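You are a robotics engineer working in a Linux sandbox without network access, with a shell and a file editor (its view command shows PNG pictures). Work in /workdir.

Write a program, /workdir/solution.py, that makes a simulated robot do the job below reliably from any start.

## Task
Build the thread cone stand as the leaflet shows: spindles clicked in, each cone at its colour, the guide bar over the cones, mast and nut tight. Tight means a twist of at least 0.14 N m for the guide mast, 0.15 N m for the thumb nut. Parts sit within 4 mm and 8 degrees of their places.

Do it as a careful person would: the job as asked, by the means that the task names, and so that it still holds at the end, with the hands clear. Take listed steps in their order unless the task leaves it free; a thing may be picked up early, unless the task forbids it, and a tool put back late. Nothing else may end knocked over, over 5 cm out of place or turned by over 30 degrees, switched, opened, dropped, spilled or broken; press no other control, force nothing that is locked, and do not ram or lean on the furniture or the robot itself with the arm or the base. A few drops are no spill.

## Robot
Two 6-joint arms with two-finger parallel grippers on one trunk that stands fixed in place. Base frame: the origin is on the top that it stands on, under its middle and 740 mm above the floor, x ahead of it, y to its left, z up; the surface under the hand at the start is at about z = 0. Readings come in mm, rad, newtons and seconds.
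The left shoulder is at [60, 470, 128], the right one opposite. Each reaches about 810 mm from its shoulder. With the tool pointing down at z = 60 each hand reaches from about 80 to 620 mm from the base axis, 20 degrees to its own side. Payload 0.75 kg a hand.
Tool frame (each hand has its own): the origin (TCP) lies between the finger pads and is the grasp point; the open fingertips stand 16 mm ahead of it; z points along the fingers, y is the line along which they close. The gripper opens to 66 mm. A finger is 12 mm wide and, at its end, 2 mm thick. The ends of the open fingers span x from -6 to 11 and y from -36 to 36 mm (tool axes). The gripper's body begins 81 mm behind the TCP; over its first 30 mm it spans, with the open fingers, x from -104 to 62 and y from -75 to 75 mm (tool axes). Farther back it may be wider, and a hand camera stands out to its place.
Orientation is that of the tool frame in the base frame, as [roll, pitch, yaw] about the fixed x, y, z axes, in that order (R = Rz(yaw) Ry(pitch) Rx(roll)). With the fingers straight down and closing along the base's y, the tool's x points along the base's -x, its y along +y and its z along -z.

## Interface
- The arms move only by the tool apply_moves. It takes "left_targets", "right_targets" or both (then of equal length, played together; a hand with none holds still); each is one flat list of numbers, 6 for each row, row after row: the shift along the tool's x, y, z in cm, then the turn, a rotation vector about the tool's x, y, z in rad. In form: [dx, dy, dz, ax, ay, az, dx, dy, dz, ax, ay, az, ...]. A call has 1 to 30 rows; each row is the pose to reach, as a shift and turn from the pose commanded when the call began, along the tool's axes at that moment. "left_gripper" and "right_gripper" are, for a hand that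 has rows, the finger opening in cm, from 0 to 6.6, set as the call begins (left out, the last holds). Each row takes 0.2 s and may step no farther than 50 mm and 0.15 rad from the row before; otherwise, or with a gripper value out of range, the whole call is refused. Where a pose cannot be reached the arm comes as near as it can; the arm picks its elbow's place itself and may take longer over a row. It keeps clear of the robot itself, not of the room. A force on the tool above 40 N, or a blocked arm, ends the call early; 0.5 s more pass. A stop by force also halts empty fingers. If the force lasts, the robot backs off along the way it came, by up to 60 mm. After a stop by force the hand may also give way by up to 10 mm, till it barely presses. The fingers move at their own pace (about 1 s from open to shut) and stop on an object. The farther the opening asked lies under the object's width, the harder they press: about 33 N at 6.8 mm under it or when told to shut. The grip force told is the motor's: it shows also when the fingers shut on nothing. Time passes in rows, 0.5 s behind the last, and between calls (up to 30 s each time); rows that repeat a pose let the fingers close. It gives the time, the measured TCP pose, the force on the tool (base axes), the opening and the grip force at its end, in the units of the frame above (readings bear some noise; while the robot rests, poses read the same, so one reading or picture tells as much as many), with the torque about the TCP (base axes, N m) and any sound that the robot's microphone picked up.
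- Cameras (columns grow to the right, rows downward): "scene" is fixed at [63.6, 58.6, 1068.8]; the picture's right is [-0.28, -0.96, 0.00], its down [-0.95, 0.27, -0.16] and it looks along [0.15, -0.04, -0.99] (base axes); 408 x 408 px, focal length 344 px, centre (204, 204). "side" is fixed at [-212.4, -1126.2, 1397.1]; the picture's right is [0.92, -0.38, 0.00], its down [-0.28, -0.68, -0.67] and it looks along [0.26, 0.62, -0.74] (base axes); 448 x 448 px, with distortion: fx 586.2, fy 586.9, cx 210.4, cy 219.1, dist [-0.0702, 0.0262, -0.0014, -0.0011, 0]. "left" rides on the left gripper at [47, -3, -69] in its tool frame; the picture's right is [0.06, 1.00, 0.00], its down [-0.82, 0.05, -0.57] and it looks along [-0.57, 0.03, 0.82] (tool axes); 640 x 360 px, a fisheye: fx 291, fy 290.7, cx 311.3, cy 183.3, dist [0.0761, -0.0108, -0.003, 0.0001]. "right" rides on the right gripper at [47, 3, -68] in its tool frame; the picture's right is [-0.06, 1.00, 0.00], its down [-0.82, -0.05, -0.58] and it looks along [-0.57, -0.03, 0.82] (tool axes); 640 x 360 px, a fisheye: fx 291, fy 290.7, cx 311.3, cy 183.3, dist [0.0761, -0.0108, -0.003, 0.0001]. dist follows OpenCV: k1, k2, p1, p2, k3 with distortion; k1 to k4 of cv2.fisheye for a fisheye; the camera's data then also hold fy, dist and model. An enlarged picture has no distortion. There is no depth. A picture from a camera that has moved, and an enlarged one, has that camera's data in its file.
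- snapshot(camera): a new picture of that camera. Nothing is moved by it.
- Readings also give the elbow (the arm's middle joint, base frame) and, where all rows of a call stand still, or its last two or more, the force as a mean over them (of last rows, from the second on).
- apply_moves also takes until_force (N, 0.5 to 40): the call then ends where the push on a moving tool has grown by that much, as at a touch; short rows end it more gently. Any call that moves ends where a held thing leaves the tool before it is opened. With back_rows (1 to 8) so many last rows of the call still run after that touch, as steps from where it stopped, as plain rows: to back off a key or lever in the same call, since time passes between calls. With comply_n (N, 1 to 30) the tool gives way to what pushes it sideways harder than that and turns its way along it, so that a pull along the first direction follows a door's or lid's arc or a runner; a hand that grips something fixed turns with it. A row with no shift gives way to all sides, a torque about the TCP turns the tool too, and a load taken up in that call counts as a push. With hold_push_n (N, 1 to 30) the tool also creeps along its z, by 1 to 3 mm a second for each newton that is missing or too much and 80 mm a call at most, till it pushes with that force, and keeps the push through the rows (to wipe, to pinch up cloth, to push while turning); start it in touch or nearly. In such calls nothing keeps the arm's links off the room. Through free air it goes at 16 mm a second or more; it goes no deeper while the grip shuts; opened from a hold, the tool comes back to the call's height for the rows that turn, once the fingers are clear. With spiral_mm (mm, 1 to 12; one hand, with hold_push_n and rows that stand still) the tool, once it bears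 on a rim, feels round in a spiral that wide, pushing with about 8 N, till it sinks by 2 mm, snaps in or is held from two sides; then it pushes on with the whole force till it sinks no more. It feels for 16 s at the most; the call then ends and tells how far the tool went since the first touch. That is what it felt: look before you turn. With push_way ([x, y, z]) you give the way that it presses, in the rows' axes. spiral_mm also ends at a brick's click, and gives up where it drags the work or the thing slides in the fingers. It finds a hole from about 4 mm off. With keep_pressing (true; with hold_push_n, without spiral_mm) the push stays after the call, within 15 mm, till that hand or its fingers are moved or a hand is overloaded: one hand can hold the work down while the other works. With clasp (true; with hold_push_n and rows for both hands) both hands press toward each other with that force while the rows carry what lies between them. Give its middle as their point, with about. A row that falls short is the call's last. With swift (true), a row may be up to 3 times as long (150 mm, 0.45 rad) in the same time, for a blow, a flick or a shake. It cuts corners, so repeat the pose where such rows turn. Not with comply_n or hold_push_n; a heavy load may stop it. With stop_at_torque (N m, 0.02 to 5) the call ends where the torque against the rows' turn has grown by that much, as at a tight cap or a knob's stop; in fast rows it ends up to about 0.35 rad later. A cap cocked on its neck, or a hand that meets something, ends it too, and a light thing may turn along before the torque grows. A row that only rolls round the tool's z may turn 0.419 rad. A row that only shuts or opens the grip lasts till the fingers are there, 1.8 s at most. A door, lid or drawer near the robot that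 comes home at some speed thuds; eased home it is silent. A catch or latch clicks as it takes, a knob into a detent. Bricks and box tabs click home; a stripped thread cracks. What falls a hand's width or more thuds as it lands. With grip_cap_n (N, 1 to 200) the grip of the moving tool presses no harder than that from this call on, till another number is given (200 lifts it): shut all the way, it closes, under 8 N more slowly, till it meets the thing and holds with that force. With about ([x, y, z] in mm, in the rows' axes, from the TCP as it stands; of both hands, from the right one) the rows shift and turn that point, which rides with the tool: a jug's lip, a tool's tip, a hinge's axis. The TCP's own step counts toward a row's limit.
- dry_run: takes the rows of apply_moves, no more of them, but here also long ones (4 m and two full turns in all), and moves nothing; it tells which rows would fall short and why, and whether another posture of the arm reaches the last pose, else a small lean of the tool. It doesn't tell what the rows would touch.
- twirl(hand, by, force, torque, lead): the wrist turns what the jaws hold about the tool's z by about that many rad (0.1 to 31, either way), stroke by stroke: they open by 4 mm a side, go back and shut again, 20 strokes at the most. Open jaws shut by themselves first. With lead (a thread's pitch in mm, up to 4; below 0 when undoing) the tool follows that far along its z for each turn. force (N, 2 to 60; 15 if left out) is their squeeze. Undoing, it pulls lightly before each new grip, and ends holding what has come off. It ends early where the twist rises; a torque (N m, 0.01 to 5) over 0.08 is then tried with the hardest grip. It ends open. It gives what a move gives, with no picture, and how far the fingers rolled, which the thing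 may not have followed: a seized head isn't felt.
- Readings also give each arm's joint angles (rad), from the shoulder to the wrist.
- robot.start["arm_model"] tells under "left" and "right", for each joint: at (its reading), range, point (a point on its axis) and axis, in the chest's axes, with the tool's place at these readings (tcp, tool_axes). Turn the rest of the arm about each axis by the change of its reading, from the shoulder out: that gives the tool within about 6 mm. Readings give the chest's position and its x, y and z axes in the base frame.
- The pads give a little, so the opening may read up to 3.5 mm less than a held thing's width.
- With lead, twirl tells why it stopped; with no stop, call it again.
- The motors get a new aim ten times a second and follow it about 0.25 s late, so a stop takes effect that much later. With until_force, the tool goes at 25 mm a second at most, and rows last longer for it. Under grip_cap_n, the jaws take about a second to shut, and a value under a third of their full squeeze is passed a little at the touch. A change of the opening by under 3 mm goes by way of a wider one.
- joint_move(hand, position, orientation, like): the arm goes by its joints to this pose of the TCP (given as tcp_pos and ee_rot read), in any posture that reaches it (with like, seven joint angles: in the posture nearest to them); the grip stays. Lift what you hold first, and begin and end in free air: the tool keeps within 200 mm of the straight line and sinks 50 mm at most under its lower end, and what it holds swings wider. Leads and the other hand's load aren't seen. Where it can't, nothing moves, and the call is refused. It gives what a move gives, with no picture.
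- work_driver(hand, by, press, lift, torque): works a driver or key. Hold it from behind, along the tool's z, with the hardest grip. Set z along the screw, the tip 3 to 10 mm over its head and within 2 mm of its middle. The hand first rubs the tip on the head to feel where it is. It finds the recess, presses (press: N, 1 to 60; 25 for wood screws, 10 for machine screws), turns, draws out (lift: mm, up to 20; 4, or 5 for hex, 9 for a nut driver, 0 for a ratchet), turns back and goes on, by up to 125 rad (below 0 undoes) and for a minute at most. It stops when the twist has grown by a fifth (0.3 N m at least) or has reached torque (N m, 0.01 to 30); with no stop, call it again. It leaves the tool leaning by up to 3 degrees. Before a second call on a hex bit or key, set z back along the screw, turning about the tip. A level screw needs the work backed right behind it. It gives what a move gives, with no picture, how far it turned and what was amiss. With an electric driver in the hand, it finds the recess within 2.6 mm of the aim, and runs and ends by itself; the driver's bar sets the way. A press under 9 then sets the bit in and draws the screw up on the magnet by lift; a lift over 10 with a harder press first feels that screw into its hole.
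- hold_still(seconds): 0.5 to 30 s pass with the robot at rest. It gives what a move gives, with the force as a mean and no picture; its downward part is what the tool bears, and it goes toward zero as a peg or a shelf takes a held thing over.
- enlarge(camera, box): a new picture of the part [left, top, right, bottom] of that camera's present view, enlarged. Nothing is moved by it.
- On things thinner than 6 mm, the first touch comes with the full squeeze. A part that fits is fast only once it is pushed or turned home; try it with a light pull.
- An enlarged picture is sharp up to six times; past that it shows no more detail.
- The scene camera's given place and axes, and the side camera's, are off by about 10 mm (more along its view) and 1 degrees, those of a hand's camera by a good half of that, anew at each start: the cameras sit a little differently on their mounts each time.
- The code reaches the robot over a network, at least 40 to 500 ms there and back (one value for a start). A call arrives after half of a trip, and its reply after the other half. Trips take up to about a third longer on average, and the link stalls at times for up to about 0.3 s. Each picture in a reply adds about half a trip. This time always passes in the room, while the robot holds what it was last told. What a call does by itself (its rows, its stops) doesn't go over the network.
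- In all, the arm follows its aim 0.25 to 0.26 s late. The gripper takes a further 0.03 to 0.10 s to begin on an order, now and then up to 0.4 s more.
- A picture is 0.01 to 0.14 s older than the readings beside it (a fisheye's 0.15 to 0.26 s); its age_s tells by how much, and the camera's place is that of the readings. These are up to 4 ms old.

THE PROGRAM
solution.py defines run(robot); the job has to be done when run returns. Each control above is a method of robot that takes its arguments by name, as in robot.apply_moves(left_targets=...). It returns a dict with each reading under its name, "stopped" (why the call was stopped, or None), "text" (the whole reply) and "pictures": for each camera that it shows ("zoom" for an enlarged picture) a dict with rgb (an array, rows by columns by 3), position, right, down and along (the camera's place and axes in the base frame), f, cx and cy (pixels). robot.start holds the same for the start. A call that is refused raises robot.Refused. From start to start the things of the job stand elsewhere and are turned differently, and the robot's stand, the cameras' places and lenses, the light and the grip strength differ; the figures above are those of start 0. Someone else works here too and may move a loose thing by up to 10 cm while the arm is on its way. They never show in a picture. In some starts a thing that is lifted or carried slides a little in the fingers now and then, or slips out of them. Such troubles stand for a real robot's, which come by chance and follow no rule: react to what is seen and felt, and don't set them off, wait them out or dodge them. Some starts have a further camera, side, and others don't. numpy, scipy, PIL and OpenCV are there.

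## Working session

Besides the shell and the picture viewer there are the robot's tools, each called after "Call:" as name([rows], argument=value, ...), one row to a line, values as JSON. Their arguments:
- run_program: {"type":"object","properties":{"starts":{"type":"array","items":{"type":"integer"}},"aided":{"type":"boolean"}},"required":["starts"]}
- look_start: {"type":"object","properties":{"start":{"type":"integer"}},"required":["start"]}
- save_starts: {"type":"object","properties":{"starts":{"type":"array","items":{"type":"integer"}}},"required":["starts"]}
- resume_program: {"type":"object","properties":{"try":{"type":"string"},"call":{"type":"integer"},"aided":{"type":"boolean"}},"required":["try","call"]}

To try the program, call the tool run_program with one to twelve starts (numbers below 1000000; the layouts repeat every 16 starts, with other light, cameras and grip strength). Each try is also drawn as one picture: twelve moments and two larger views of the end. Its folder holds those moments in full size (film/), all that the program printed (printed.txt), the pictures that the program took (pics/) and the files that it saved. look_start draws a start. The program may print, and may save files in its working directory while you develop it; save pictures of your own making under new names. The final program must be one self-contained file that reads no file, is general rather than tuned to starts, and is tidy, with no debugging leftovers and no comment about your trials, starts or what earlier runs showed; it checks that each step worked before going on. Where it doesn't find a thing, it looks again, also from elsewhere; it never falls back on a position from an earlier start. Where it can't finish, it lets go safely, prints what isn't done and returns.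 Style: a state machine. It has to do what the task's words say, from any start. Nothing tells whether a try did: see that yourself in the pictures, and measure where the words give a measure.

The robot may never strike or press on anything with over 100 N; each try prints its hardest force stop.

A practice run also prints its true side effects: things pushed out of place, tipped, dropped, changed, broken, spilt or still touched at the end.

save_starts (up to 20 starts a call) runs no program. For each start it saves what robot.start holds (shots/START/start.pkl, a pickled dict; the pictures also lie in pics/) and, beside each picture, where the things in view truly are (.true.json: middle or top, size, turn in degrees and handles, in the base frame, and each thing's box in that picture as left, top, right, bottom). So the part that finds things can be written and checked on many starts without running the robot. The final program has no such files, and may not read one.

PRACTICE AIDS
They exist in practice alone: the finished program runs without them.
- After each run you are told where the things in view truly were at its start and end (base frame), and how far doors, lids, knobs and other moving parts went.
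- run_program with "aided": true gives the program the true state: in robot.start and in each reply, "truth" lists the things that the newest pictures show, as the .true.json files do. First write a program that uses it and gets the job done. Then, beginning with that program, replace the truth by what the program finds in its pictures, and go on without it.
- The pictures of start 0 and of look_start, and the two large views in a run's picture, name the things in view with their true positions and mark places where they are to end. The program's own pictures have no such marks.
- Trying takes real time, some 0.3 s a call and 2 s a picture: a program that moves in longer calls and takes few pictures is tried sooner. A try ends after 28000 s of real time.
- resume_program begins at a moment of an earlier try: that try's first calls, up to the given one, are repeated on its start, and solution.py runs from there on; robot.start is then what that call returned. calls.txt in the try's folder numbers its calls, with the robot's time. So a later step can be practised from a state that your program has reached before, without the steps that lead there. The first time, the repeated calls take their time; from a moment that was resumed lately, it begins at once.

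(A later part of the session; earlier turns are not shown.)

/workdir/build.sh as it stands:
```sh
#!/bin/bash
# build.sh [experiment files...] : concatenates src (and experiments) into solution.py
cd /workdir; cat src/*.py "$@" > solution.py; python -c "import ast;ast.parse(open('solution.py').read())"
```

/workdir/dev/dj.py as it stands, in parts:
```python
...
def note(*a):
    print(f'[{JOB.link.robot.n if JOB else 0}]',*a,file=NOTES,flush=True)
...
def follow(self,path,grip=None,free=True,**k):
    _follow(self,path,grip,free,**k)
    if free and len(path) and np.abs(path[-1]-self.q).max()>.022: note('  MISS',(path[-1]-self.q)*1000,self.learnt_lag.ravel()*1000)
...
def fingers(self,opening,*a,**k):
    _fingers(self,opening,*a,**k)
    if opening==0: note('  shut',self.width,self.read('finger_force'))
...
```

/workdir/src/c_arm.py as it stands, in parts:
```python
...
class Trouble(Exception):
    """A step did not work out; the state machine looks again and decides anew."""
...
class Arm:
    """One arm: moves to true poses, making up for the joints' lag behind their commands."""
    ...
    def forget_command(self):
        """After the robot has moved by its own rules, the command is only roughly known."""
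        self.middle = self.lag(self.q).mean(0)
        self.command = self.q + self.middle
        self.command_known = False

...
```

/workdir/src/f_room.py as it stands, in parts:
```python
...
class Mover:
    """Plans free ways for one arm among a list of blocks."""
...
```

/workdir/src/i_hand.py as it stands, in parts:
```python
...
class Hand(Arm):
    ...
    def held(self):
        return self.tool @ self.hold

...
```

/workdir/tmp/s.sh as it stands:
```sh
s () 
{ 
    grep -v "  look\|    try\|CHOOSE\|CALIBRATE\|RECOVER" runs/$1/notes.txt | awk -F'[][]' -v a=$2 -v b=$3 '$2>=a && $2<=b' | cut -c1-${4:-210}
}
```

```bash
cd /workdir; cp solution.py tmp/solution_031.py; for n in 59 62 66 67 68 69 70 71 72 73; do echo "== $n"; grep "stroke" runs/031_start$n/notes.txt | grep -v "stroke 0.0 [a-z]*[-0-9.,(F)]* tw" | grep ":" | cut -c1-260; done
```

```text
== 59
[144]   stroke 0.33393548366400916 st0.7,0.1,172.4 0.73:0.23 0.78:0.30 0.83:0.29 0.88:0.28 0.92:0.29 0.98:0.35 1.02:0.36 tw 0.36
[674]   stroke 0.3432760640188925 st-0.6,0.9,208.4 2.34:0.13 2.39:0.18 2.44:0.17 2.49:0.26 2.53:0.28 2.58:0.30 2.63:0.35 2.67:0.38 tw 0.38
== 62
[139]   stroke 0.27276993680429107 gl0.7,0.1,177.1 0.70:0.16 0.75:0.28 0.80:0.26 0.84:0.27 0.89:0.27 0.95:0.28 1.00:0.21 1.05:0.24 1.10:0.18 1.16:0.15 1.20:0.16 1.25:0.27 tw 0.27
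[675]   stroke 0.2731355195068133 gl-0.1,0.3,207.7 -0.88:0.10 -0.84:0.16 -0.78:0.20 -0.74:0.20 -0.69:0.17 -0.64:0.15 -0.59:0.20 -0.54:0.23 -0.49:0.27 -0.44:0.27 -0.39:0.24 -0.35:0.31 tw 0.31
== 66
[152]   stroke 0.33960080534812537 gl0.5,-0.2,175.1 0.02:0.14 0.06:0.22 0.11:0.27 0.16:0.25 0.21:0.25 0.26:0.29 0.31:0.28 0.36:0.33 0.41:0.41 tw 0.41
[699]   stroke 0.33646866083591626 gl0.2,0.5,207.0 1.56:0.11 1.61:0.12 1.66:0.18 1.70:0.27 1.75:0.31 1.80:0.33 1.84:0.37 tw 0.37
== 67
[143]   stroke 0.31334519706855085 st-0.2,0.7,173.6 0.68:0.21 0.73:0.20 0.78:0.27 0.83:0.25 0.88:0.25 0.93:0.29 0.97:0.40 tw 0.40
[702]   stroke 0.335604618000519 gl-0.1,0.7,207.1 -0.93:0.15 -0.89:0.18 -0.84:0.21 -0.79:0.28 -0.74:0.30 -0.69:0.34 -0.64:0.37 tw 0.37
== 68
[142]   stroke 0.31374453629092164 gl-0.5,-0.2,175.5 0.37:0.15 0.42:0.23 0.47:0.24 0.51:0.26 0.56:0.26 0.61:0.24 0.66:0.27 0.71:0.31 0.76:0.36 tw 0.36
[725]   stroke 0.31700054275775186 st-0.0,-0.7,207.1 2.26:0.27 2.32:0.26 2.36:0.24 2.41:0.36 2.46:0.35 tw 0.35
== 69
[159]   stroke 0.33686032003111954 gl-0.1,0.4,177.1 0.53:0.19 0.58:0.25 0.63:0.27 0.68:0.30 0.73:0.29 0.78:0.32 0.83:0.23 0.88:0.28 0.93:0.35 0.97:0.38 tw 0.38
[779]   stroke 0.33654376972502265 gl0.4,0.4,207.2 -1.08:0.18 -1.03:0.14 -0.98:0.17 -0.94:0.22 -0.89:0.27 -0.84:0.31 -0.79:0.28 -0.74:0.30 -0.69:0.32 -0.64:0.39 tw 0.39
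== 70
[145]   stroke 0.29718559654427246 gl-0.1,0.1,174.5 -0.11:0.17 -0.07:0.21 -0.02:0.28 0.03:0.23 0.08:0.23 0.13:0.26 0.18:0.30 0.23:0.32 0.28:0.27 0.33:0.25 0.38:0.15 0.43:0.20 tw 0.20
[703]   stroke 0.2897347611728882 gl0.2,0.4,208.2 -2.02:0.13 -1.97:0.16 -1.92:0.20 -1.88:0.25 -1.82:0.22 -1.78:0.27 -1.73:0.29 -1.69:0.30 -1.63:0.28 -1.58:0.23 -1.53:0.28 -1.48:0.34 tw 0.34
== 71
[153]   stroke 0.2768940554786203 st0.9,0.7,172.8 0.64:0.16 0.70:0.19 0.74:0.20 0.79:0.25 0.84:0.26 0.89:0.28 0.94:0.29 0.99:0.25 1.03:0.25 1.09:0.23 1.15:0.16 1.20:0.17 tw 0.17
[759]   stroke 0.3567603770685417 gl-0.1,0.7,207.7 -0.94:0.11 -0.89:0.12 -0.84:0.19 -0.80:0.19 -0.74:0.22 -0.69:0.21 -0.64:0.19 -0.59:0.27 -0.55:0.26 -0.50:0.29 -0.45:0.37 -0.40:0.41 tw 0.41
== 72
[144]   stroke 0.30012500770423306 gl-0.7,1.1,175.1 0.50:0.24 0.55:0.22 0.59:0.22 0.64:0.28 0.69:0.26 0.74:0.26 0.79:0.35 0.84:0.29 0.90:0.20 0.95:0.16 1.00:0.23 1.04:0.26 tw 0.26
[698]   stroke 0.30038519638595546 gl-0.2,0.4,208.1 1.61:0.12 1.66:0.16 1.71:0.20 1.75:0.23 1.80:0.24 1.85:0.28 1.90:0.29 1.94:0.31 2.00:0.30 2.04:0.29 2.10:0.24 2.15:0.27 tw 0.27
== 73
[141]   stroke 0.30019207978661516 st0.0,1.2,175.8 -0.10:0.17 -0.05:0.18 -0.00:0.21 0.04:0.26 0.09:0.26 0.14:0.27 0.19:0.34 0.24:0.29 0.29:0.24 0.34:0.19 0.40:0.16 0.45:0.27 tw 0.27
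[660]   stroke 0.32326124227790437 gl-0.2,-0.2,206.7 -2.14:0.15 -2.08:0.15 -2.03:0.21 -1.99:0.24 -1.94:0.29 -1.90:0.32 -1.85:0.36 tw 0.36
```

```bash
cd /workdir && for n in 59 66 67 69 73; do echo "== $n"; grep -n "TROUBLE\|ERROR\|MISS\|DRY\|stock" runs/031_start$n/notes.txt | cut -c1-200; done
```

```text
== 59
5:[15]   stock 23s lost | cream cone:[ 226.2 -438.9  10.7],0 amber cone:[ 319.1 -387.7  10.1],0 red cone:[ 181.9 -284.3  9.1],0 black cone:[ 326.3 -273.4  8.8],1 rack:[209.4 203.9  8.6],1 bar:[408.1 -
238:[425] TROUBLE the fingers did not close on the red cone
249:[439]   stock 2s lost | red cone:[ 219.5 -274.3  9.7],1
397:[676]   MISS [  1.6  -3.3  -8.   -3.3   2.5 -24.9] [ 1.1  3.8  1.5  0.8 -2.4  3.6 -0.1 -1.5  2.5 -2.2 -7.4 -2.6]
== 66
5:[15]   stock 21s lost | cream cone:[ 194.2 -337.4  10.5],1 amber cone:[ 337.4 -444.8  24.6],96 red cone:[ 183.4 -249.   9.8],0 black cone:[ 292.4 -288.6  8.6],1 rack:[207.7 242.7  9.1],0 bar:[403.7 
190:[348] TROUBLE the adapter is not where it was
203:[361]   stock 2s lost | adapter:[358.6 252.6  9.5],1
== 67
2:[2]   MISS [ 0.8 25.2 -9.7 -3.1  3.5 -4.8] [ 0.   4.   0.   0.   1.4  0.   0.3  0.  -3.9 -1.3  0.  -1.9]
6:[14]   stock 23s lost | cream cone:[ 122.7 -319.8  -0.3],0 amber cone:[ 333.4 -385.8  10.1],0 red cone:[ 231.7 -249.5  9.2],1 black cone:[ 368.1 -275.5  8.6],1 rack:[252.9 238.1  8.8],0 bar:[445.3 -
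74:[145]   MISS [  0.8   2.1 -16.6  -0.   22.5 -26.5] [ 0.2  8.5 -3.9  3.2  7.4  2.2 -2.5  0.4 -4.8 -0.7 -3.7 -4.4]
172:[310] TROUBLE the adapter is not where it was
186:[323]   stock 2s lost | adapter:[378.9 147.3  9.6],1
345:[604]   MISS [ -0.1  18.7 -34.9  -5.4  22.3  -4. ] [ -0.4  10.3 -19.2   3.2   8.5   2.9  -1.9  10.4 -11.5  -0.1   7.4  -4.4]
357:[619]   MISS [ -0.2  10.6 -25.2   0.3  13.6 -11.1] [ -0.4  11.3 -20.    3.2   7.6   3.7  -1.9  14.4 -13.   -0.1  11.4  -5.5]
380:[652]   MISS [  0.4  14.  -32.8  -0.7  17.5  -2.9] [  0.2  10.9 -20.    1.4   8.2   3.6  -1.9  14.4 -14.4  -1.8  11.4  -4.7]
415:[704]   MISS [  1.1   2.5 -22.5  -0.7   7.4  -0.7] [  1.3  11.1 -20.   -0.7   9.4   1.4   1.   15.9 -14.9  -2.2  13.   -2.7]
== 69
2:[5]   MISS [ -4.8  24.1 -10.4   0.1   1.7   3.2] [-1.9  4.   0.   0.   0.7  1.3  0.   0.  -4.   0.   0.   0. ]
6:[15]   stock 22s lost | cream cone:[ 242.3 -411.1  10.6],0 amber cone:[ 312.3 -456.9  24.2],96 red cone:[ 120.8 -293.5  -1.3],0 black cone:[ 353.8 -314.   8.3],1 rack:[260. 243.8  9.4],0 bar:[451.6 
77:[161]   MISS [ 1.6 -6.  -3.4  0.8 -0.  23.2] [ 2.3 10.6 -1.7  0.7  3.4 -0.3  0.6 -0.6 -2.6 -0.5 -4.  -4.4]
176:[321] TROUBLE the fingers did not close on the adapter
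190:[334]   stock 2s lost | adapter:[386.5 166.9 10. ],0
230:[405] TROUBLE something is in the way of the fingers
242:[420]   stock 1s lost |
248:[425] TROUBLE something is in the way of the fingers
260:[440]   stock 1s lost |
429:[741]   MISS [  0.4  10.3 -22.8  -1.3  11.1  -0.9] [  0.8  11.4 -12.    3.8   5.    0.9  -3.4   7.5  -8.1  -1.2   4.1  -2.6]
== 73
5:[14]   stock 22s lost | cream cone:[ 258.3 -442.8  10.2],1 amber cone:[ 370.8 -407.1  10.4],0 red cone:[ 161.9 -284.6  -1.1],1 black cone:[ 331.9 -283.6  8.8],1 rack:[244.4 198.6  9.2],0 bar:[439.3 
254:[446] TROUBLE the fingers did not close on the cream cone
266:[459]   stock 3s lost | cream cone:[ 324.5 -441.5  10. ],1
```

```bash
cd /workdir && . tmp/s.sh; s 031_start69 395 480 230; echo; s 031_start59 415 445 200
```

```text
[395]   lower  si-0.2,119.0,86.3(F1) gl-0.2,118.8,65.9 gl-0.3,118.5,46.8 gl-0.4,118.2,27.8 si-0.4,118.3,25.2(F6) si-0.3,118.2,25.0(F9) 
[395] LET_GO t=806 real 890 
[397] INSPECT t=811 real 893 
[399]   fit ADAPTER 0.87 moved [ 0.  -0.5 -0.2] [-1.1 -0.9  0. ] at [ -0.3 117.7  24.8] [-0.1  0.2] sd [0.05, 0.06, 0.16]
[399] PICK t=811 real 897 right adapter -> adapter at -50 mm h=23 lean=-45
[405]   fit ADAPTER 0.88 moved [ 0.3 -0.2 -0.6] [ 0.3 -0.5 -0. ] at [ 67.1 209.3   9.4] [-0.1 -0.1] sd [0.06, 0.05, 0.19]
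[405] TROUBLE something is in the way of the fingers
[407] SURVEY t=842 real 912 
[420]   stock 1s lost |
[420] PICK t=859 real 929 right adapter -> adapter at -50 mm h=23 lean=-45
[425]   fit ADAPTER 0.89 moved [ 0.  -0.1 -0. ] [ 0. -0.  0.] at [ 67.3 209.1   9.4] [-0.1 -0.1] sd [0.06, 0.05, 0.18]
[425] TROUBLE something is in the way of the fingers
[427] SURVEY t=888 real 941 
[440]   stock 1s lost |
[440] PICK t=905 real 957 left adapter -> adapter at -50 mm h=23 lean=60
[444]   fit ADAPTER 0.89 moved [0.1 0.2 0. ] [-0.3  0.4  0. ] at [ 67.2 209.1   9.4] [0.3 0.2] sd [0.12, 0.11, 0.05]
[446]   settle  gl70.9,212.0,35.0 
[447]   shut 23.5 30.6
[449]   fit ADAPTER 0.83 moved [-0.3 -0.4 -0.1] [ 0.4  0.2 -0. ] at [ 68.4 207.9  39.5] [ 0.3 -0.3] sd [0.12, 0.11, 0.05]
[449] PLACE t=932 real 971 
[454]   fit ADAPTER 0.90 moved [-0.2  0.  -0.2] [-0.2  0.2  0. ] at [-22.3 -50.3 113.6] [0.3 0.2] sd [0.13, 0.05, 0.04]
[455]   fit SPINDLE 0.61 moved [0. 0. 0.] [-0.3  0.8 -0. ] at [  0. -50.  13.] [0.8 0.3] sd [0.0, 0.0, 0.0]
[469]   feed True gl-0.9,-46.4,92.7 gl-0.7,-49.9,97.4 st-0.2,-49.7,97.4 st-0.0,-49.8,97.4 st0.5,-49.6,97.3 st0.7,-49.5,97.1 si1.0,-48.6,90.9(F2) si1.1,-48.8,90.8(F1) st1.1,-49.0,90.6 si0.8,-48.9,89.3(F3) st0.2,-48.2,84.8 si0.2,-48
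[475]   lower  si0.2,-48.3,83.2(F3) gl0.3,-48.5,65.2 gl0.3,-48.5,44.6 gl0.4,-48.5,28.9 si0.3,-48.5,28.1(F3) si0.3,-48.6,25.6(F3) si0.3,-48.5,25.3(F4) 
[475] LET_GO t=976 real 1026 
[478] INSPECT t=981 real 1029 
[480]   fit ADAPTER 0.87 moved [-0.  -0.7 -0.6] [-1.4 -0.9 -0. ] at [  0.3 -49.2  24.7] [-0.2 -0.1] sd [0.21, 0.05, 0.05]
[480] PICK t=981 real 1034 right red cone -> red cone at -50 mm h=56 lean=15

[416] INSPECT t=762 real 908 
[418]   fit CONE 0.83 moved [0.6 0.4 0.1] [-0.3 -0.1  0. ] at [ 0.6 51.1 33.1] [-0.1  0.3] sd [0.06, 0.07, 0.14]
[418] PICK t=762 real 913 right red cone -> red cone at -50 mm h=56 lean=15
[422]   fit CONE 0.79 moved [-0.1  0.6  0. ] [0.3 0.3 0. ] at [ -96.6 -201.8    9.2] [-0.1 -0.1] sd [0.07, 0.08, 0.14]
[424]   settle  gl-96.8,-202.1,71.5 
[425]   shut 0.0 23.7
[425] TROUBLE the fingers did not close on the red cone
[427] SURVEY t=784 real 926 
[439]   stock 2s lost | red cone:[ 219.5 -274.3  9.7],1
[439] PICK t=792 real 941 right cream cone -> cream cone at +118 mm h=56 lean=15
[443]   fit CONE 0.83 moved [ 0.2 -1.3 -1.4] [-0.1 -0.3 -0. ] at [ -54.8 -359.1    9.4] [ 0.1 -0.2] sd [0.06, 0.07, 0.14]
```

```bash
cd /workdir && cat src/c_arm.py src/f_room.py
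```

```text
# ---------------------------------------------------------------- arms

class Trouble(Exception):
    """A step did not work out; the state machine looks again and decides anew."""


class Linkage:
    """Nominal kinematics of one arm. Angles: base, shoulder, elbow, roll, pitch, spin."""

    JOINTS = [0, 1, 3, 4, 5, 6]

    def __init__(self, model, chest):
        points = np.array(model["point"], float)[self.JOINTS] + chest
        axes = np.array(model["axis"], float)[self.JOINTS]
        tcp = np.array(model["tcp"], float) + chest
        self.shoulder, elbow, wrist = points[1], points[2], points[4]
        self.upper, self.fore, self.hand = length(elbow - self.shoulder), length(wrist - elbow), length(tcp - wrist)
        self.sign = np.ones(6)
        self.sign[[0, 3, 5]] = np.sign([axes[0, 2], axes[3] @ (wrist - elbow), axes[5] @ (tcp - wrist)])
        q = np.array(model["at"])[self.JOINTS] * self.sign
        outward = (elbow - self.shoulder) @ about(2, q[0])
        self.crank = np.arctan2(outward[0], outward[2]) - q[1]
        self.limits = np.sort(np.array(model["range"], float)[self.JOINTS] * self.sign[:, None], axis=1)
        self.start = pose(nearest_rotation(np.array(model["tool_axes"], float).T), tcp)

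    def forward(self, q):
        """The tool's pose, the elbow and the wrist."""
        base = about(2, q[..., 0])
        elbow = self.shoulder + (base @ about(1, q[..., 1] + self.crank))[..., 2] * self.upper
        fore = base @ about(1, q[..., 1] + q[..., 2])
        wrist = elbow + fore[..., 2] * self.fore
        R = fore @ about(2, q[..., 3]) @ about(1, q[..., 4]) @ about(2, q[..., 5])
        return pose(R, wrist + R[..., 2] * self.hand), elbow, wrist

    def backward(self, T):
        w = T[..., :3, 3] - T[..., :3, 2] * self.hand - self.shoulder
        out = np.hypot(w[..., 0], w[..., 1])
        cosine = (out ** 2 + w[..., 2] ** 2 - self.upper ** 2 - self.fore ** 2) / (2 * self.upper * self.fore)
        bend = np.arccos(np.clip(cosine, -1, 1))
        lift = np.arctan2(out, w[..., 2]) - np.arctan2(self.fore * np.sin(bend), self.upper + self.fore * np.cos(bend))
        base = np.arctan2(w[..., 1], w[..., 0])
        M = np.swapaxes(about(2, base) @ about(1, lift + bend), -1, -2) @ T[..., :3, :3]
        return np.stack([base, lift - self.crank, bend + self.crank, np.arctan2(M[..., 1, 2], M[..., 0, 2]),
                         np.arccos(np.clip(M[..., 2, 2], -1, 1)), np.arctan2(M[..., 2, 1], -M[..., 2, 0])], -1)

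    def jacobian(self, q):
        """How the tool shifts and turns (rows) with each joint (columns)."""
        moved = self.forward(q + 1e-5 * np.eye(6))[0]
        return difference(moved, self.forward(q)[0]).T / 1e-5

    def weight(self, q):
        """Rough torques of the arm's own weight on each joint, in N m."""
        T, elbow, wrist = self.forward(q)
        base = about(2, q[..., 0])
        fore = unit(wrist - elbow)
        pitch = (base @ about(1, q[..., 1] + q[..., 2]) @ about(2, q[..., 3]))[..., 1]
        masses = [(0.8, (self.shoulder + elbow) / 2), (0.7, (elbow + wrist) / 2), (0.75, carry(T, [-15, 0, -105]))]
        joints = [(base[..., 1], self.shoulder, 0), (base[..., 1], elbow, 1), (fore, wrist, 2), (pitch, wrist, 2)]
        torques = np.zeros(q.shape)
        for k, (axis, origin, first) in enumerate(joints):
            for mass, middle in masses[first:]:
                torques[..., k + 1] += (np.cross(middle - origin, -0.00981 * mass * UP) * axis).sum(-1)
        return torques

    def slack(self, q):
        """How far (rad) a posture stays from the joints' limits and from the singular postures."""
        room = np.minimum(q - self.limits[:, 0], self.limits[:, 1] - q).min(-1)
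        return np.minimum(room, np.minimum(q[..., 2] - self.crank - 0.12, q[..., 4] - 0.12))


class Calibration:
    """Where tool and camera truly are for given readings, learnt from located pictures.

    Parameters: joint offsets (6), sag under weight (4), shift and tilt of the arm's foot (5),
    shift and turn of the camera on its mount (6).
    """

    SPREAD = np.r_[[0.04, 0.03, 0.03, 0.05, 0.05, 0.06], [0.002, 0.004, 0.008, 0.008],
                   [25, 25, 8, 0.004, 0.004], [8, 6, 8, 0.012, 0.012, 0.012]]
    USUAL = np.r_[np.zeros(6), [0, -0.002, -0.005, -0.004], np.zeros(11)]
    SCATTER = np.r_[[0.25] * 3, [0.0007] * 3]

    def __init__(self, linkage, camera):
        self.linkage = linkage
        self.told_mount = inverse(linkage.start) @ camera
        self.theta = self.USUAL.copy()
        self.cov = np.diag(self.SPREAD ** 2)
        self.sightings = []
        self.mount_sighting = None

    def foot(self, theta):
        shoulder = pose(p=self.linkage.shoulder)
        return nudged(shoulder, np.r_[theta[10:15], 0]) @ inverse(shoulder)

    def bias(self, q, theta):
        return theta[:6] + np.r_[0, theta[6:10], 0] * self.linkage.weight(q)

    def tool(self, q, theta=None):
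        theta = self.theta if theta is None else theta
        return self.foot(theta) @ self.linkage.forward(q + self.bias(q, theta))[0]

    def mount(self, theta=None):
        return nudged(self.told_mount, (self.theta if theta is None else theta)[15:])

    def camera(self, q, theta=None):
        return self.tool(q, theta) @ self.mount(theta)

    def posture(self, T):
        """The readings at which the tool truly has the pose T."""
        q = self.linkage.backward(inverse(self.foot(self.theta)) @ T)
        return q - self.bias(q - self.theta[:6], self.theta)

    def doubt(self, q):
        """Covariance of the camera's predicted pose."""
        here = self.camera(q)
        J = np.array([difference(self.camera(q, self.theta + step), here) for step in np.diag(self.SPREAD) * 1e-3])
        J = J.T / (self.SPREAD * 1e-3)
        return J @ self.cov @ J.T + np.diag((2 * self.SCATTER) ** 2)

    @staticmethod
    def root(information, scatter):
        capped = information - information @ np.linalg.solve(information + np.diag(scatter ** -2.0), information)
        values, vectors = np.linalg.eigh((capped + capped.T) / 2)
        return (vectors * np.sqrt(np.maximum(values, 0))).T

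    def learn_mount(self, mount, information):
        self.mount_sighting = (mount, self.root(information, np.r_[[0.15] * 3, [0.002] * 3]))
        self.refit()

    def learn(self, q, camera, information):
        """Takes in a located picture; it replaces an older one from nearly the same posture."""
        self.sightings = [s for s in self.sightings if np.abs(s[0] - q).max() > 0.08]
        self.sightings.append((q, camera, self.root(information, self.SCATTER)))
        self.refit()

    def refit(self):
        def misfits(theta):
            rows = []
            if self.sightings:
                q, cameras, roots = (np.array(column) for column in zip(*self.sightings))
                rows.append((roots @ difference(self.camera(q, theta), cameras)[..., None])[..., 0])
            if self.mount_sighting:
                mount, root = self.mount_sighting
                rows.append([root @ difference(self.mount(theta), mount)])
            return np.concatenate(rows)

        for repeat in range(4):
            r = misfits(self.theta)
            J = np.stack([misfits(self.theta + step) - r for step in np.diag(self.SPREAD) * 1e-4], -1) / 1e-4
            trust = 1 / np.sqrt(1 + (r ** 2).sum(1) / 20) if repeat else np.ones(len(r))
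            J, r = (J * trust[:, None, None]).reshape(-1, len(self.theta)), (r * trust[:, None]).ravel()
            H = J.T @ J + np.eye(len(self.theta))
            self.theta = self.theta - np.linalg.solve(H, J.T @ r + (self.theta - self.USUAL) / self.SPREAD) * self.SPREAD
        self.cov = np.linalg.inv(H) * np.outer(self.SPREAD, self.SPREAD)


class Link:
    """The connection to the robot; it keeps the newest readings."""

    def __init__(self, robot):
        self.robot = robot
        self.readings = robot.start
        self.heard = []

    def call(self, control, **arguments):
        try:
            reply = getattr(self.robot, control)(**arguments)
        except self.robot.Refused as refusal:
            raise Trouble(f"{control} was refused: {refusal}") from refusal
        if "time_s" in reply:
            self.readings = reply
            self.heard += re.findall(r"\w+", str(reply.get("heard") or ""))
        return reply

    def picture(self, camera, box=None):
        if box is None:
            return View(self.call("snapshot", camera=camera)["pictures"][camera])
        return View(self.call("enlarge", camera=camera, box=[int(round(edge)) for edge in box])["pictures"]["zoom"])


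class Arm:
    """One arm: moves to true poses, making up for the joints' lag behind their commands."""

    READING_NOISE = np.r_[[0.12] * 3, [0.0009] * 3, [0.0005] * 6]

    def __init__(self, link, side):
        start = link.robot.start
        self.link, self.side = link, side
        self.linkage = Linkage(start["arm_model"][side], np.array(start["chest position"], float))
        self.lens = View(start["pictures"][side])
        self.calibration = Calibration(self.linkage, self.lens.told)
        self.correction = np.eye(4)
        self.learnt_lag = np.zeros((2, 6))
        self.newest = (None, None)
        self.trail, self.barred = [], []
        self.forget_command()

    def read(self, name):
        return np.array(self.link.readings[f"{self.side}_{name}"], float)

    @property
    def q(self):
        """The posture: the joints' coarse readings, refined by the tool's."""
        if self.newest[0] is not self.link.readings:
            q = self.read("joint angles")[Linkage.JOINTS] * self.linkage.sign
            told = pose(Rotation.from_euler("xyz", self.read("ee_rot")).as_matrix(), self.read("tcp_pos"))
            misfit = np.r_[difference(told, self.linkage.forward(q)[0]), np.zeros(6)] / self.READING_NOISE
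            J = np.r_[self.linkage.jacobian(q), np.eye(6)] / self.READING_NOISE[:, None]
            self.newest = (self.link.readings, q + np.linalg.lstsq(J, misfit, rcond=None)[0])
        return self.newest[1].copy()

    @property
    def width(self):
        return float(self.read("width"))

    @property
    def force(self):
        return self.read("wrist_force")

    @property
    def tool(self):
        return self.tool_at(self.q)

    def tool_at(self, q):
        return self.correction @ self.calibration.tool(q)

    def posture(self, T):
        return self.calibration.posture(inverse(self.correction) @ T)

    def lag(self, q):
        """Command minus reading, for each joint when it moves backward (row 0) and forward (row 1)."""
        load = self.linkage.weight(q)
        back = np.array([-3.5, -13.0 - 5.7 * load[1], -11.0, -4.0, -5.0, -6.0])
        forth = np.array([3.5, 3.0 - 1.2 * load[1], 2.0, 4.0, 7.0, 6.0])
        return np.array([back, forth]) / 1000 + self.learnt_lag

    def own_room(self, q):
        """About how far the hand stays from where the robot keeps it off the arm's own foot."""
        x, y, _ = self.linkage.shoulder
        room = gaps([post(x, y, 84, 60), post(x, y, 40, 130)], placed(self.linkage.forward(q)[0], WIDE_HAND))
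        return room - sum(20 * np.maximum(1 - np.abs(q - other).max(-1) / 0.3, 0) for other in self.barred)

    def vet(self, batch, targets):
        """Rows near the robot's own body are tried dry: they would fall short without a word."""
        pole = gaps([post(0, 0, 75, 1200)], placed(self.linkage.forward(batch)[0], WIDE_HAND))
        room = np.minimum(self.own_room(batch), pole)
        if room.min() < 20 and "fall short" in self.link.call("dry_run", **targets)["text"]:
            self.barred.append(batch[room.argmin()])
            raise Trouble(f"the {self.side} arm would meet the robot's body")

    def forget_command(self):
        """After the robot has moved by its own rules, the command is only roughly known."""
        self.middle = self.lag(self.q).mean(0)
        self.command = self.q + self.middle
        self.command_known = False

    def renew_command(self):
        """Sets the command anew where the arm stands. Only for free air."""
        self.forget_command()
        T = self.linkage.forward(self.command)[0]
        self.link.call("joint_move", hand=self.side, position=T[:3, 3].tolist(),
                       orientation=Rotation.from_matrix(T[:3, :3]).as_euler("xyz").tolist(),
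                       like=np.insert(self.command * self.linkage.sign, 2, 0).tolist())
        self.command_known = True

    def send(self, commands, grip=None, rest=1, **options):
        """Plays joint commands as rows, in as many calls as that takes. False if it was stopped."""
        rows = []
        for aim in commands:
            last = rows[-1] if rows else self.command
            step = difference(self.linkage.forward(aim)[0], self.linkage.forward(last)[0])
            pieces = int(max(length(step[:3]) / 44, length(step[3:]) / (0.135 if (aim - last)[:5].any() else 0.4))) + 1
            rows += [last + (aim - last) * (i + 1) / pieces for i in range(pieces)]
        rows += [rows[-1] if rows else self.command] * rest
        for first in range(0, len(rows), 30):
            batch = np.array(rows[first:first + 30])
            steps = inverse(self.linkage.forward(self.command)[0]) @ self.linkage.forward(batch)[0]
            targets = {f"{self.side}_targets": np.c_[steps[:, :3, 3] / 10, turn_vector(steps[:, :3, :3])].ravel().tolist()}
            if (batch != self.command).any():
                self.vet(batch, targets)
            arguments = {**targets, **options}
            if grip is not None and first == 0:
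                arguments[f"{self.side}_gripper"] = float(np.clip(grip / 10, 0, 6.6))
            reply = self.link.call("apply_moves", **arguments)
            self.command = batch[-1]
            if reply["stopped"]:
                self.forget_command()
                return False
        return True

    def follow(self, path, grip=None, free=True, **options):
        """Runs through postures (as read). In free air, what is left over at the end teaches the lag."""
        at = self.q
        commands, command, heading = [], self.command, np.zeros(6, int)
        for q in path:
            moves = np.abs(q - at) > 0.0018
            heading = np.where(moves, np.sign(q - at), heading).astype(int)
            at = np.where(moves | (heading * (q - at) > 0), q, at)
            back, forth = self.lag(q)
            command = np.select([heading > 0, heading < 0], [at + forth, at + back], command)
            commands.append(command)
        self.play(commands, grip=grip, **options)
        if free and np.abs(at - self.q).max() > 0.06:
            self.forget_command()
            raise Trouble(f"the {self.side} arm did not get there")
        if free and self.command_known:
            for joint in np.nonzero(heading)[0]:
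                self.learnt_lag[int(heading[joint] > 0), joint] += 0.4 * np.clip((at - self.q)[joint], -0.01, 0.01)
            self.learnt_lag = np.clip(self.learnt_lag, -0.02, 0.02)
        lag = self.lag(self.q)
        self.middle = lag.mean(0)
        if free:
            self.middle = np.where(heading, (self.middle + self.command - self.q - heading * (lag[1] - lag[0]) / 2) / 2, self.middle)

    def line(self, T, step=12.0):
        """Postures on the straight way to the pose T."""
        way = difference(T, self.tool)
        count = int(max(length(way[:3]) / step, length(way[3:]) / 0.1)) + 1
        return self.posture(blend(self.tool, T, np.arange(1, count + 1) / count))

    def glide(self, T, step=12.0, **options):
        path = self.line(T, step)
        if self.linkage.slack(path).min() < 0 or np.abs(np.diff(np.r_[[self.q], path], axis=0)).max() > 0.6:
            raise Trouble(f"the {self.side} arm cannot reach there")
        self.follow(path, **options)

    def levers(self, point):
        """How a point, given in the tool's frame, shifts (rows) with each joint (columns)."""
        J = self.linkage.jacobian(self.q)
        return J[:3] + np.cross(J[3:].T, self.tool[:3, :3] @ point).T

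    def play(self, commands, **options):
        if not self.send(commands, **options):
            raise Trouble(f"the {self.side} arm was stopped: {self.link.readings['stopped']}")

    def steer(self, point, shift):
        """One small step that shifts a point sideways. Only base and elbow move: the other joints stick and jump."""
        q, joints = self.q, [0, 2]
        J = self.levers(point)[:2, joints]
        step = 0.8 * np.linalg.solve(J.T @ J + 40 ** 2 * np.eye(2), J.T @ shift)
        back, forth = self.lag(q)[:, joints]
        way = np.clip(step * length(J.T) / 0.5, -1, 1)
        command = self.command.copy()
        command[joints] = (q + self.middle)[joints] + step + 0.38 * way * (forth - back)
        self.play([command], rest=0)
        self.middle[joints] += 0.5 * np.clip(step - (self.q - q)[joints], -0.003, 0.003)

    def sink(self, point, distance):
        """Lowers a point by the shoulder alone and tells how far it went. What is missing presses, with 2 N a mm."""
        q, before = self.q, carry(self.tool, point)[2]
        aim = q[1] + self.lag(q)[1, 1] - distance / self.levers(point)[2, 1]
        rows = np.tile(self.command, (int(distance / 3) + 2, 1))
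        rows[:, 1] = np.linspace(self.command[1], aim, len(rows) + 1)[1:]
        self.play(rows)
        return before - carry(self.tool, point)[2]

    def relax(self):
        """Takes the push off the shoulder, so that the hand does not creep on."""
        command = self.command.copy()
        command[1] = self.q[1] + self.lag(self.q)[:, 1].mean()
        self.play([command], rest=0)

    def spin(self, angle, step=0.38, **options):
        """Turns the last joint alone to that angle. False if it was stopped."""
        command = self.command
        rows = np.tile(command, (int(abs(angle - command[5]) / step) + 1, 1))
        rows[:, 5] = np.linspace(command[5], angle, len(rows) + 1)[1:]
        done = self.send(rows, **options)
        self.command[:5] = command[:5]
        return done

    def fingers(self, opening):
        self.play([], grip=opening, rest=3)


# ---------------------------------------------------------------- keeping clear of things

def block(T, half, round_=False):
    """An obstacle: a box, or a cylinder along z, with its middle at T."""
    return inverse(T), np.array(half, float), round_


def post(x, y, radius, top):
    return block(flat_pose(x, y, 0, top / 2), (radius, radius, top / 2), True)


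def hand_balls(opening):
    """Balls (x, y, z, radius) that fill the hand, with some margin everywhere but at the fingertips."""
    balls = []
    for z in (14, 10, 5, -2, -10, -20, -32, -45, -55, -68):
        back, front, inner, outer = (np.interp(-z, (-15, 15, 45, 55, 68), values) for values in
                                     ((-1.5, -12, -23, -26, -17), (8.7, 15, 26, 31, 24), (0, 3, 6, 7, 7), (1.5, 15, 27, 28, 28)))
        radius = 0.55 * (outer - inner)
        balls += [(x, side * (opening + inner + outer) / 2, z, radius)
                  for x in np.linspace(back + 0.8 * radius, front - 0.8 * radius, 4) for side in (-1, 1)]
    balls += [(x, y, -91, 17) for x in (-6, 21) for y in np.linspace(-63, 63, 8)]
    balls += [(40, 0, -81, 16), (54, 0, -81, 16), (-26, -12, -98, 13), (-26, 12, -98, 13)]
    balls += [(x, y, z + 0.4 * (-90 - x), 22) for x in (-90, -57) for y in (-11, 11) for z in (-124, -152, -180)]
    balls += [(0, 0, z, 38) for z in (-135, -165, -200)]
    balls = np.array(balls, float)
    balls[:, 3] += np.clip((5 - balls[:, 2]) / 15, 0, 3)
    return balls


WIDE_HAND = hand_balls(60) + (0, 0, 0, 30)


def gaps(blocks, balls):
    """The least distance to any block for each set of balls (..., n, 4)."""
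    points, radii = balls[..., :3].reshape(-1, 3).astype(np.float32), balls[..., 3].ravel()
    least = np.full(len(points), 60.0)
    for T, half, round_ in blocks:
        local = np.abs(points @ T[:3, :3].T.astype(np.float32) + T[:3, 3].astype(np.float32))
        near = np.nonzero((local[:, 0] < half[0] + 90) & (local[:, 1] < half[1] + 90) & (local[:, 2] < half[2] + 90))[0]
        out = local[near] - half
        if round_:
            out = np.c_[np.hypot(local[near, 0], local[near, 1]) - half[0], out[:, 2]]
        distance = length(np.maximum(out, 0)) + np.minimum(out.max(1, initial=-1e9), 0)
        least[near] = np.minimum(least[near], distance - radii[near])
    return least.reshape(balls.shape[:-1]).min(-1)


def placed(T, balls):
    points = carry(T, balls[:, :3])
    return np.concatenate([points, np.broadcast_to(balls[:, 3:], points.shape[:-1] + (1,))], -1)


class Mover:
    """Plans free ways for one arm among a list of blocks."""

    def __init__(self, arm, blocks, opening, load=None):
        self.arm, self.blocks = arm, blocks
        self.balls = hand_balls(opening) if load is None else np.r_[hand_balls(opening), load]

    def body(self, q):
        """Balls that fill the hand, its load and the forearm in these postures."""
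        _, elbow, wrist = self.arm.linkage.forward(q + self.arm.calibration.theta[:6])
        fore = elbow[..., None, :] + (wrist - elbow)[..., None, :] * np.linspace(0, 0.9, 7)[:, None]
        fore = np.concatenate([fore + self.arm.calibration.theta[10:13], np.full(fore.shape[:-1] + (1,), 45.0)], -1)
        return np.concatenate([placed(self.arm.tool_at(q), self.balls), fore], -2)

    def clearance(self, q):
        return np.minimum(gaps(self.blocks, self.body(q)), self.arm.own_room(q) + 10)

    def rate(self, poses, least=0.8):
        """A cost for each of n short runs of poses (n, k, 4, 4); infinite if it is out of reach or blocked."""
        q = self.arm.posture(poses)
        reached = (self.arm.linkage.slack(q).min(1) > 0.07) & (np.abs(np.diff(q, axis=1)).max((1, 2), initial=0) < 0.7)
        room, own = np.full((2, len(q)), -99.0)
        if reached.any():
            room[reached], own[reached] = self.clearance(q[reached]).min(1), self.arm.own_room(q[reached]).min(1)
        _, _, elbow, roll, pitch, spin = np.moveaxis(np.abs(q), -1, 0)
        strain = 25 * np.maximum(1.15 - elbow, 0) + 4 * roll + 25 * np.maximum(0.6 - pitch, 0) + 5 * np.maximum(spin - 2.4, 0)
        return np.where(room > least, strain.max(1) + 60 / (2 + np.clip(room, 0, 25)) + 2 * np.maximum(10 - own, 0), np.inf)

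    def between(self, a, b, step=14.0):
        """Postures from a (left out) to b, about step apart."""
        probe = self.arm.linkage.forward(a + (b - a) * np.linspace(0, 1, 6)[:, None])[0]
        extremes = self.balls[np.r_[self.balls[:, :3].argmin(0), self.balls[:, :3].argmax(0)], :3]
        way = length(np.diff(carry(probe, extremes), axis=0)).max(1).sum()
        count = int(max(way / step, np.abs(b - a).max() / (step / 220))) + 1
        return a + (b - a) * (np.arange(1, count + 1) / count)[:, None]

    def raised(self, q, height, inward=0.0, back=0.0, aside=0.0):
        T = backed(self.arm.linkage.forward(q)[0], back)
        toward = unit((self.arm.linkage.shoulder - T[:3, 3]) * [1, 1, 0])
        lifted = self.arm.linkage.backward(shifted(T, height * UP + inward * toward + aside * np.cross(UP, toward)))
        lifted[2] = max(lifted[2], self.arm.linkage.crank + 0.25)
        return np.clip(lifted, *(self.arm.linkage.limits + [0.05, -0.05]).T)

    def exits(self, q, roundabout):
        """Short runs of postures that lead from q up and away."""
        lifts = [(30, 0, 0), (65, 0, 0), (0, 0, 60), (65, 40, 0), (110, 0, 0), (60, 0, 70), (110, 70, 0),
                 (160, 40, 0), (160, 120, 0), (120, 40, 80), (220, 150, 0)]
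        detours = np.random.default_rng(0).uniform((0, -40, 0, -80), (70, 120, 50, 80), (50, 4)) if roundabout else lifts[1:5]
        firsts = [self.raised(q, *detour) for detour in detours]
        runs = [[q]] + [[q, self.raised(q, *lift)] for lift in lifts] + [[q, first, self.raised(first, 140, 100)] for first in firsts]
        return runs + [[q, *self.arm.trail[skip:skip + 2]] for skip in (0, 1) if roundabout]

    def effort(self, way):
        """Long ways count against a route, and so does travel low over the table."""
        tcp = self.arm.linkage.forward(np.array(way))[0][:, :3, 3]
        steps, low = np.diff(tcp, axis=0), np.maximum(170 - np.minimum(tcp[1:, 2], tcp[:-1, 2]), 0)
        turning = np.abs(np.diff(way, axis=0))[:, 3:].max(1)
        return (length(steps) + 40 + 30 * turning + (length(steps[:, :2]) + 60 * turning) * low / 40).sum()

    def route(self, goal):
        """Corner postures of a free way to the goal; near its ends the margin shrinks to what is there."""
        ends = np.array([self.arm.q, goal])
        poses, room = self.arm.linkage.forward(ends)[0], self.clearance(ends)
        legs = {}

        def free(way, margin):
            for a, b in zip(way, way[1:]):
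                key = (a.tobytes(), b.tobytes())
                if key not in legs:
                    path = self.between(a, b)
                    away = difference(self.arm.linkage.forward(path)[0][:, None], poses)
                    legs[key] = self.clearance(path), length(away[..., :3]) + 100 * length(away[..., 3:])
                clearance, away = legs[key]
                if (clearance < np.minimum((room - 2 + 0.006 * margin * away).min(1), margin)).any():
                    return False
            return True

        for margin, roundabout in ((22, False), (13, False), (13, True), (6, True)):
            outs, ins = ([run for run in self.exits(q, roundabout) if free(run, margin)] for q in ends)
            for way in sorted((out + run[::-1] for out in outs for run in ins), key=self.effort)[:250]:
                if free(way, margin):
                    return way
        raise Trouble(f"the {self.arm.side} arm finds no free way")

    def go(self, goal, grip=None, pace=40.0):
        """Travels to a posture, slowly where things are near, and pauses at the corners."""
        corners, rows = self.route(goal), []
        for a, b in zip(corners, corners[1:]):
            fine = self.between(a, b, 4.0)
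            speed = np.clip(self.clearance(fine), 10, pace)
            speed = np.minimum(speed, 12 + 2.5 * np.minimum(np.arange(len(fine)), np.arange(len(fine))[::-1]))
            clock = np.floor(np.cumsum(4.0 / speed))
            rows += list(fine[:-1][np.diff(clock) > 0]) + [b, b]
        self.arm.trail = corners[::-1]
        self.arm.follow(rows, grip)
```

```bash
cd /workdir && grep -H "TROUBLE" runs/02[6-9]*/notes.txt runs/03*/notes.txt | sed 's/runs\///; s/\/notes.txt//' | cut -c1-170 | grep -v "no hand can\|is to be found" | awk -F: '{k=$1; if(c[k]++<4) print}' | head -80
```

```text
027_start44:[321] TROUBLE the adapter is not where it was
027_start44:[413] TROUBLE the adapter is not where it was
027_start45:[407] TROUBLE the red cone has shifted
027_start45:[432] TROUBLE the fingers did not close on the cream cone
027_start45:[457] TROUBLE the fingers did not close on the red cone
027_start45:[482] TROUBLE the fingers did not close on the black cone
027_start46:[431] TROUBLE the amber cone is not where it was
027_start48:[25] TROUBLE the left camera does not find the base
027_start48:[50] TROUBLE the left camera does not find the base
027_start48:[75] TROUBLE the left camera does not find the base
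027_start48:[100] TROUBLE the left camera does not find the base
027_start49:[454] TROUBLE the right arm cannot reach there
027_start49:[456] TROUBLE the cream cone cannot be placed as it is held
027_start49:[459] TROUBLE the right arm was stopped: stopped in row 27 (right hand): the force on the tool passed its limit at 40 N (the readings are from after the stop)
027_start49:[530] TROUBLE the cream cone does not sit right
027_start55:[549] TROUBLE the right arm was stopped: stopped in row 1 (right hand): the force on the tool passed its limit at 44 N (the readings are from after the stop);
027_start55:[587] TROUBLE the right arm was stopped: stopped in row 8 (right hand): the force on the tool passed its limit at 40 N (the readings are from after the stop);
027_start55:[609] TROUBLE the black cone does not sit right
027_start55:[682] TROUBLE the bar does not sit right
030_start53:[486] TROUBLE the cream cone does not sit right
030_start53:[629] TROUBLE the nut does not sit right
030_start53:[650] TROUBLE the right arm was stopped: stopped in row 8 (right hand): the held thing left the tool; the commanded pose is now the measured one
030_start56:[462] TROUBLE the right arm was stopped: stopped in row 9 (right hand): the held thing left the tool; the commanded pose is now the measured one
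030_start57:[268] TROUBLE the adapter is not where it was
030_start57:[372] TROUBLE the adapter does not sit right
030_start57:[422] TROUBLE the adapter does not sit right
030_start57:[446] TROUBLE the fingers did not close on the adapter
030_start63:[282] TROUBLE the adapter is not where it was
030_start64:[388] TROUBLE the adapter does not sit right
030_start64:[442] TROUBLE the left arm was stopped: stopped in row 10 (left hand): the force on the tool passed its limit at 45 N (the readings are from after the stop); 
030_start64:[450] TROUBLE the adapter does not sit right
030_start64:[491] TROUBLE the adapter does not sit right
030_start65:[179] TROUBLE the spindle does not sit right
030_start65:[314] TROUBLE the adapter is not where it was
031_start59:[425] TROUBLE the fingers did not close on the red cone
031_start66:[348] TROUBLE the adapter is not where it was
031_start67:[310] TROUBLE the adapter is not where it was
031_start69:[321] TROUBLE the fingers did not close on the adapter
031_start69:[405] TROUBLE something is in the way of the fingers
031_start69:[425] TROUBLE something is in the way of the fingers
031_start73:[446] TROUBLE the fingers did not close on the cream cone
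```

View /workdir/runs/031_start73/film.png

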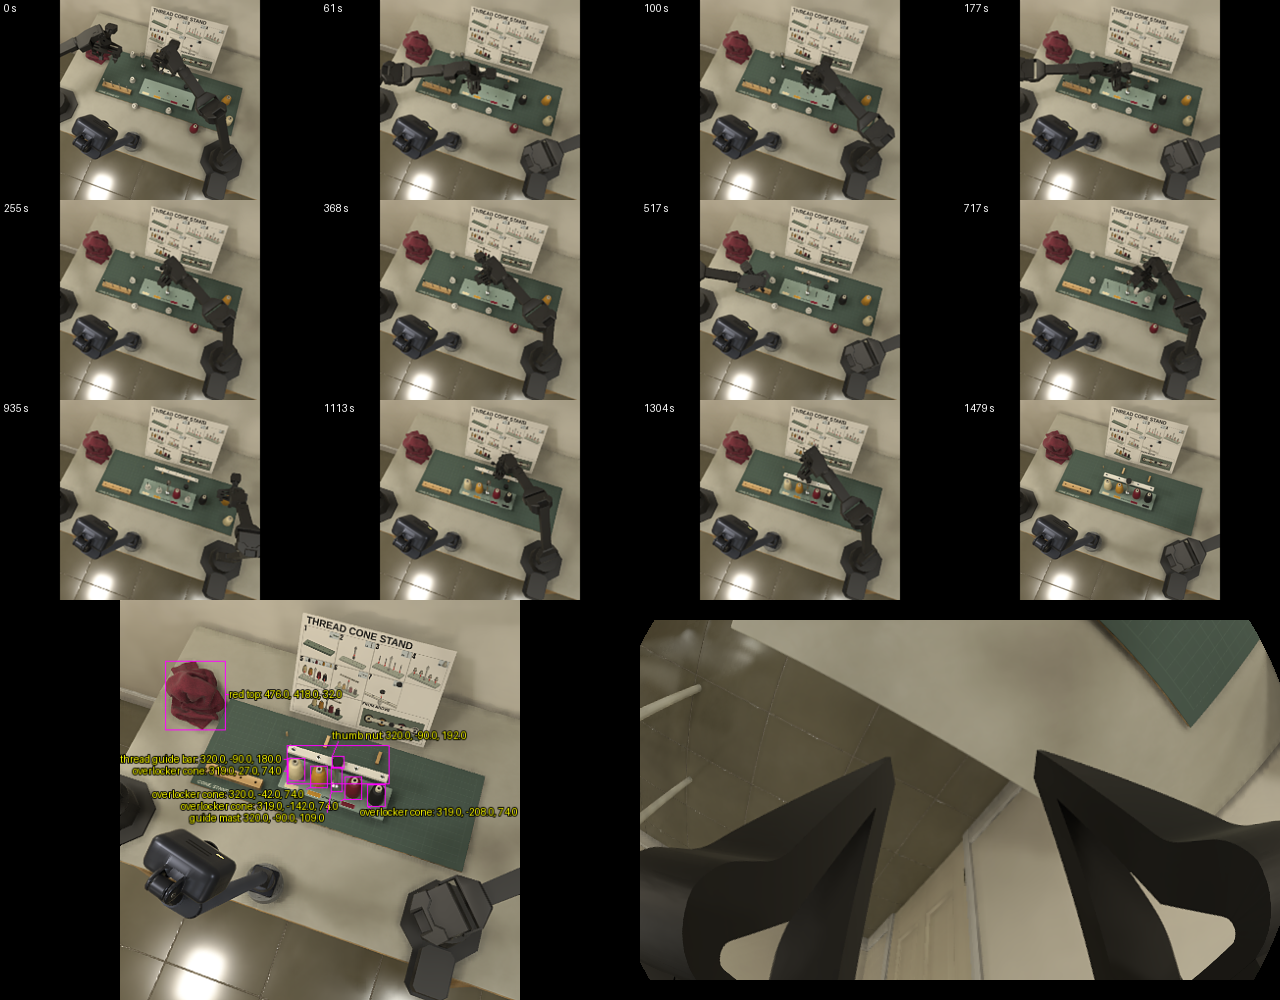

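```bash
cd /workdir && cat > dev/yd.py <<'EOF'

# practice only: lets go of some parts on their way, to exercise the recovery
DROPS={}
_mgo=Mover.go
def mgo(self,goal,grip=None,pace=40.0):
    arm=self.arm
    if not DROPS:
        DROPS['rng']=rng=np.random.default_rng(int(arm.link.robot.start['pictures']['scene']['rgb'].astype(int).sum()))
        DROPS['kinds']=list(rng.choice(KINDS_TO_DROP,DROP_COUNT,replace=False)); note('DROP PLAN',*DROPS['kinds'])
    rng,part=DROPS['rng'],arm.part
    if part and part.kind.name in DROPS['kinds'] and (part.kind.name in('mast','bar','nut') or rng.random()<.45):
        DROPS['kinds'].remove(part.kind.name)
        def cut(rows,grip):
            Arm.follow(arm,rows[:max(1,int(len(rows)*rng.uniform(0.05,.9)))],grip,free=False)
            note('DROPPED',part,arm.held[:3,3]); print('let go of the',part,'at',arm.held[:3,3])
            arm.fingers(arm.width+6); arm.fingers(0); arm.forget_command()
            raise Trouble('let go on purpose')
        arm.follow=cut
        try: return _mgo(self,goal,grip,pace)
        finally: del arm.follow
    return _mgo(self,goal,grip,pace)
Mover.go=mgo
KINDS_TO_DROP=['mast','spindle','adapter','cone','bar','nut']; DROP_COUNT=2
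EOF
./build.sh dev/dj.py dev/yd.py && echo ok
```

```text
ok
```

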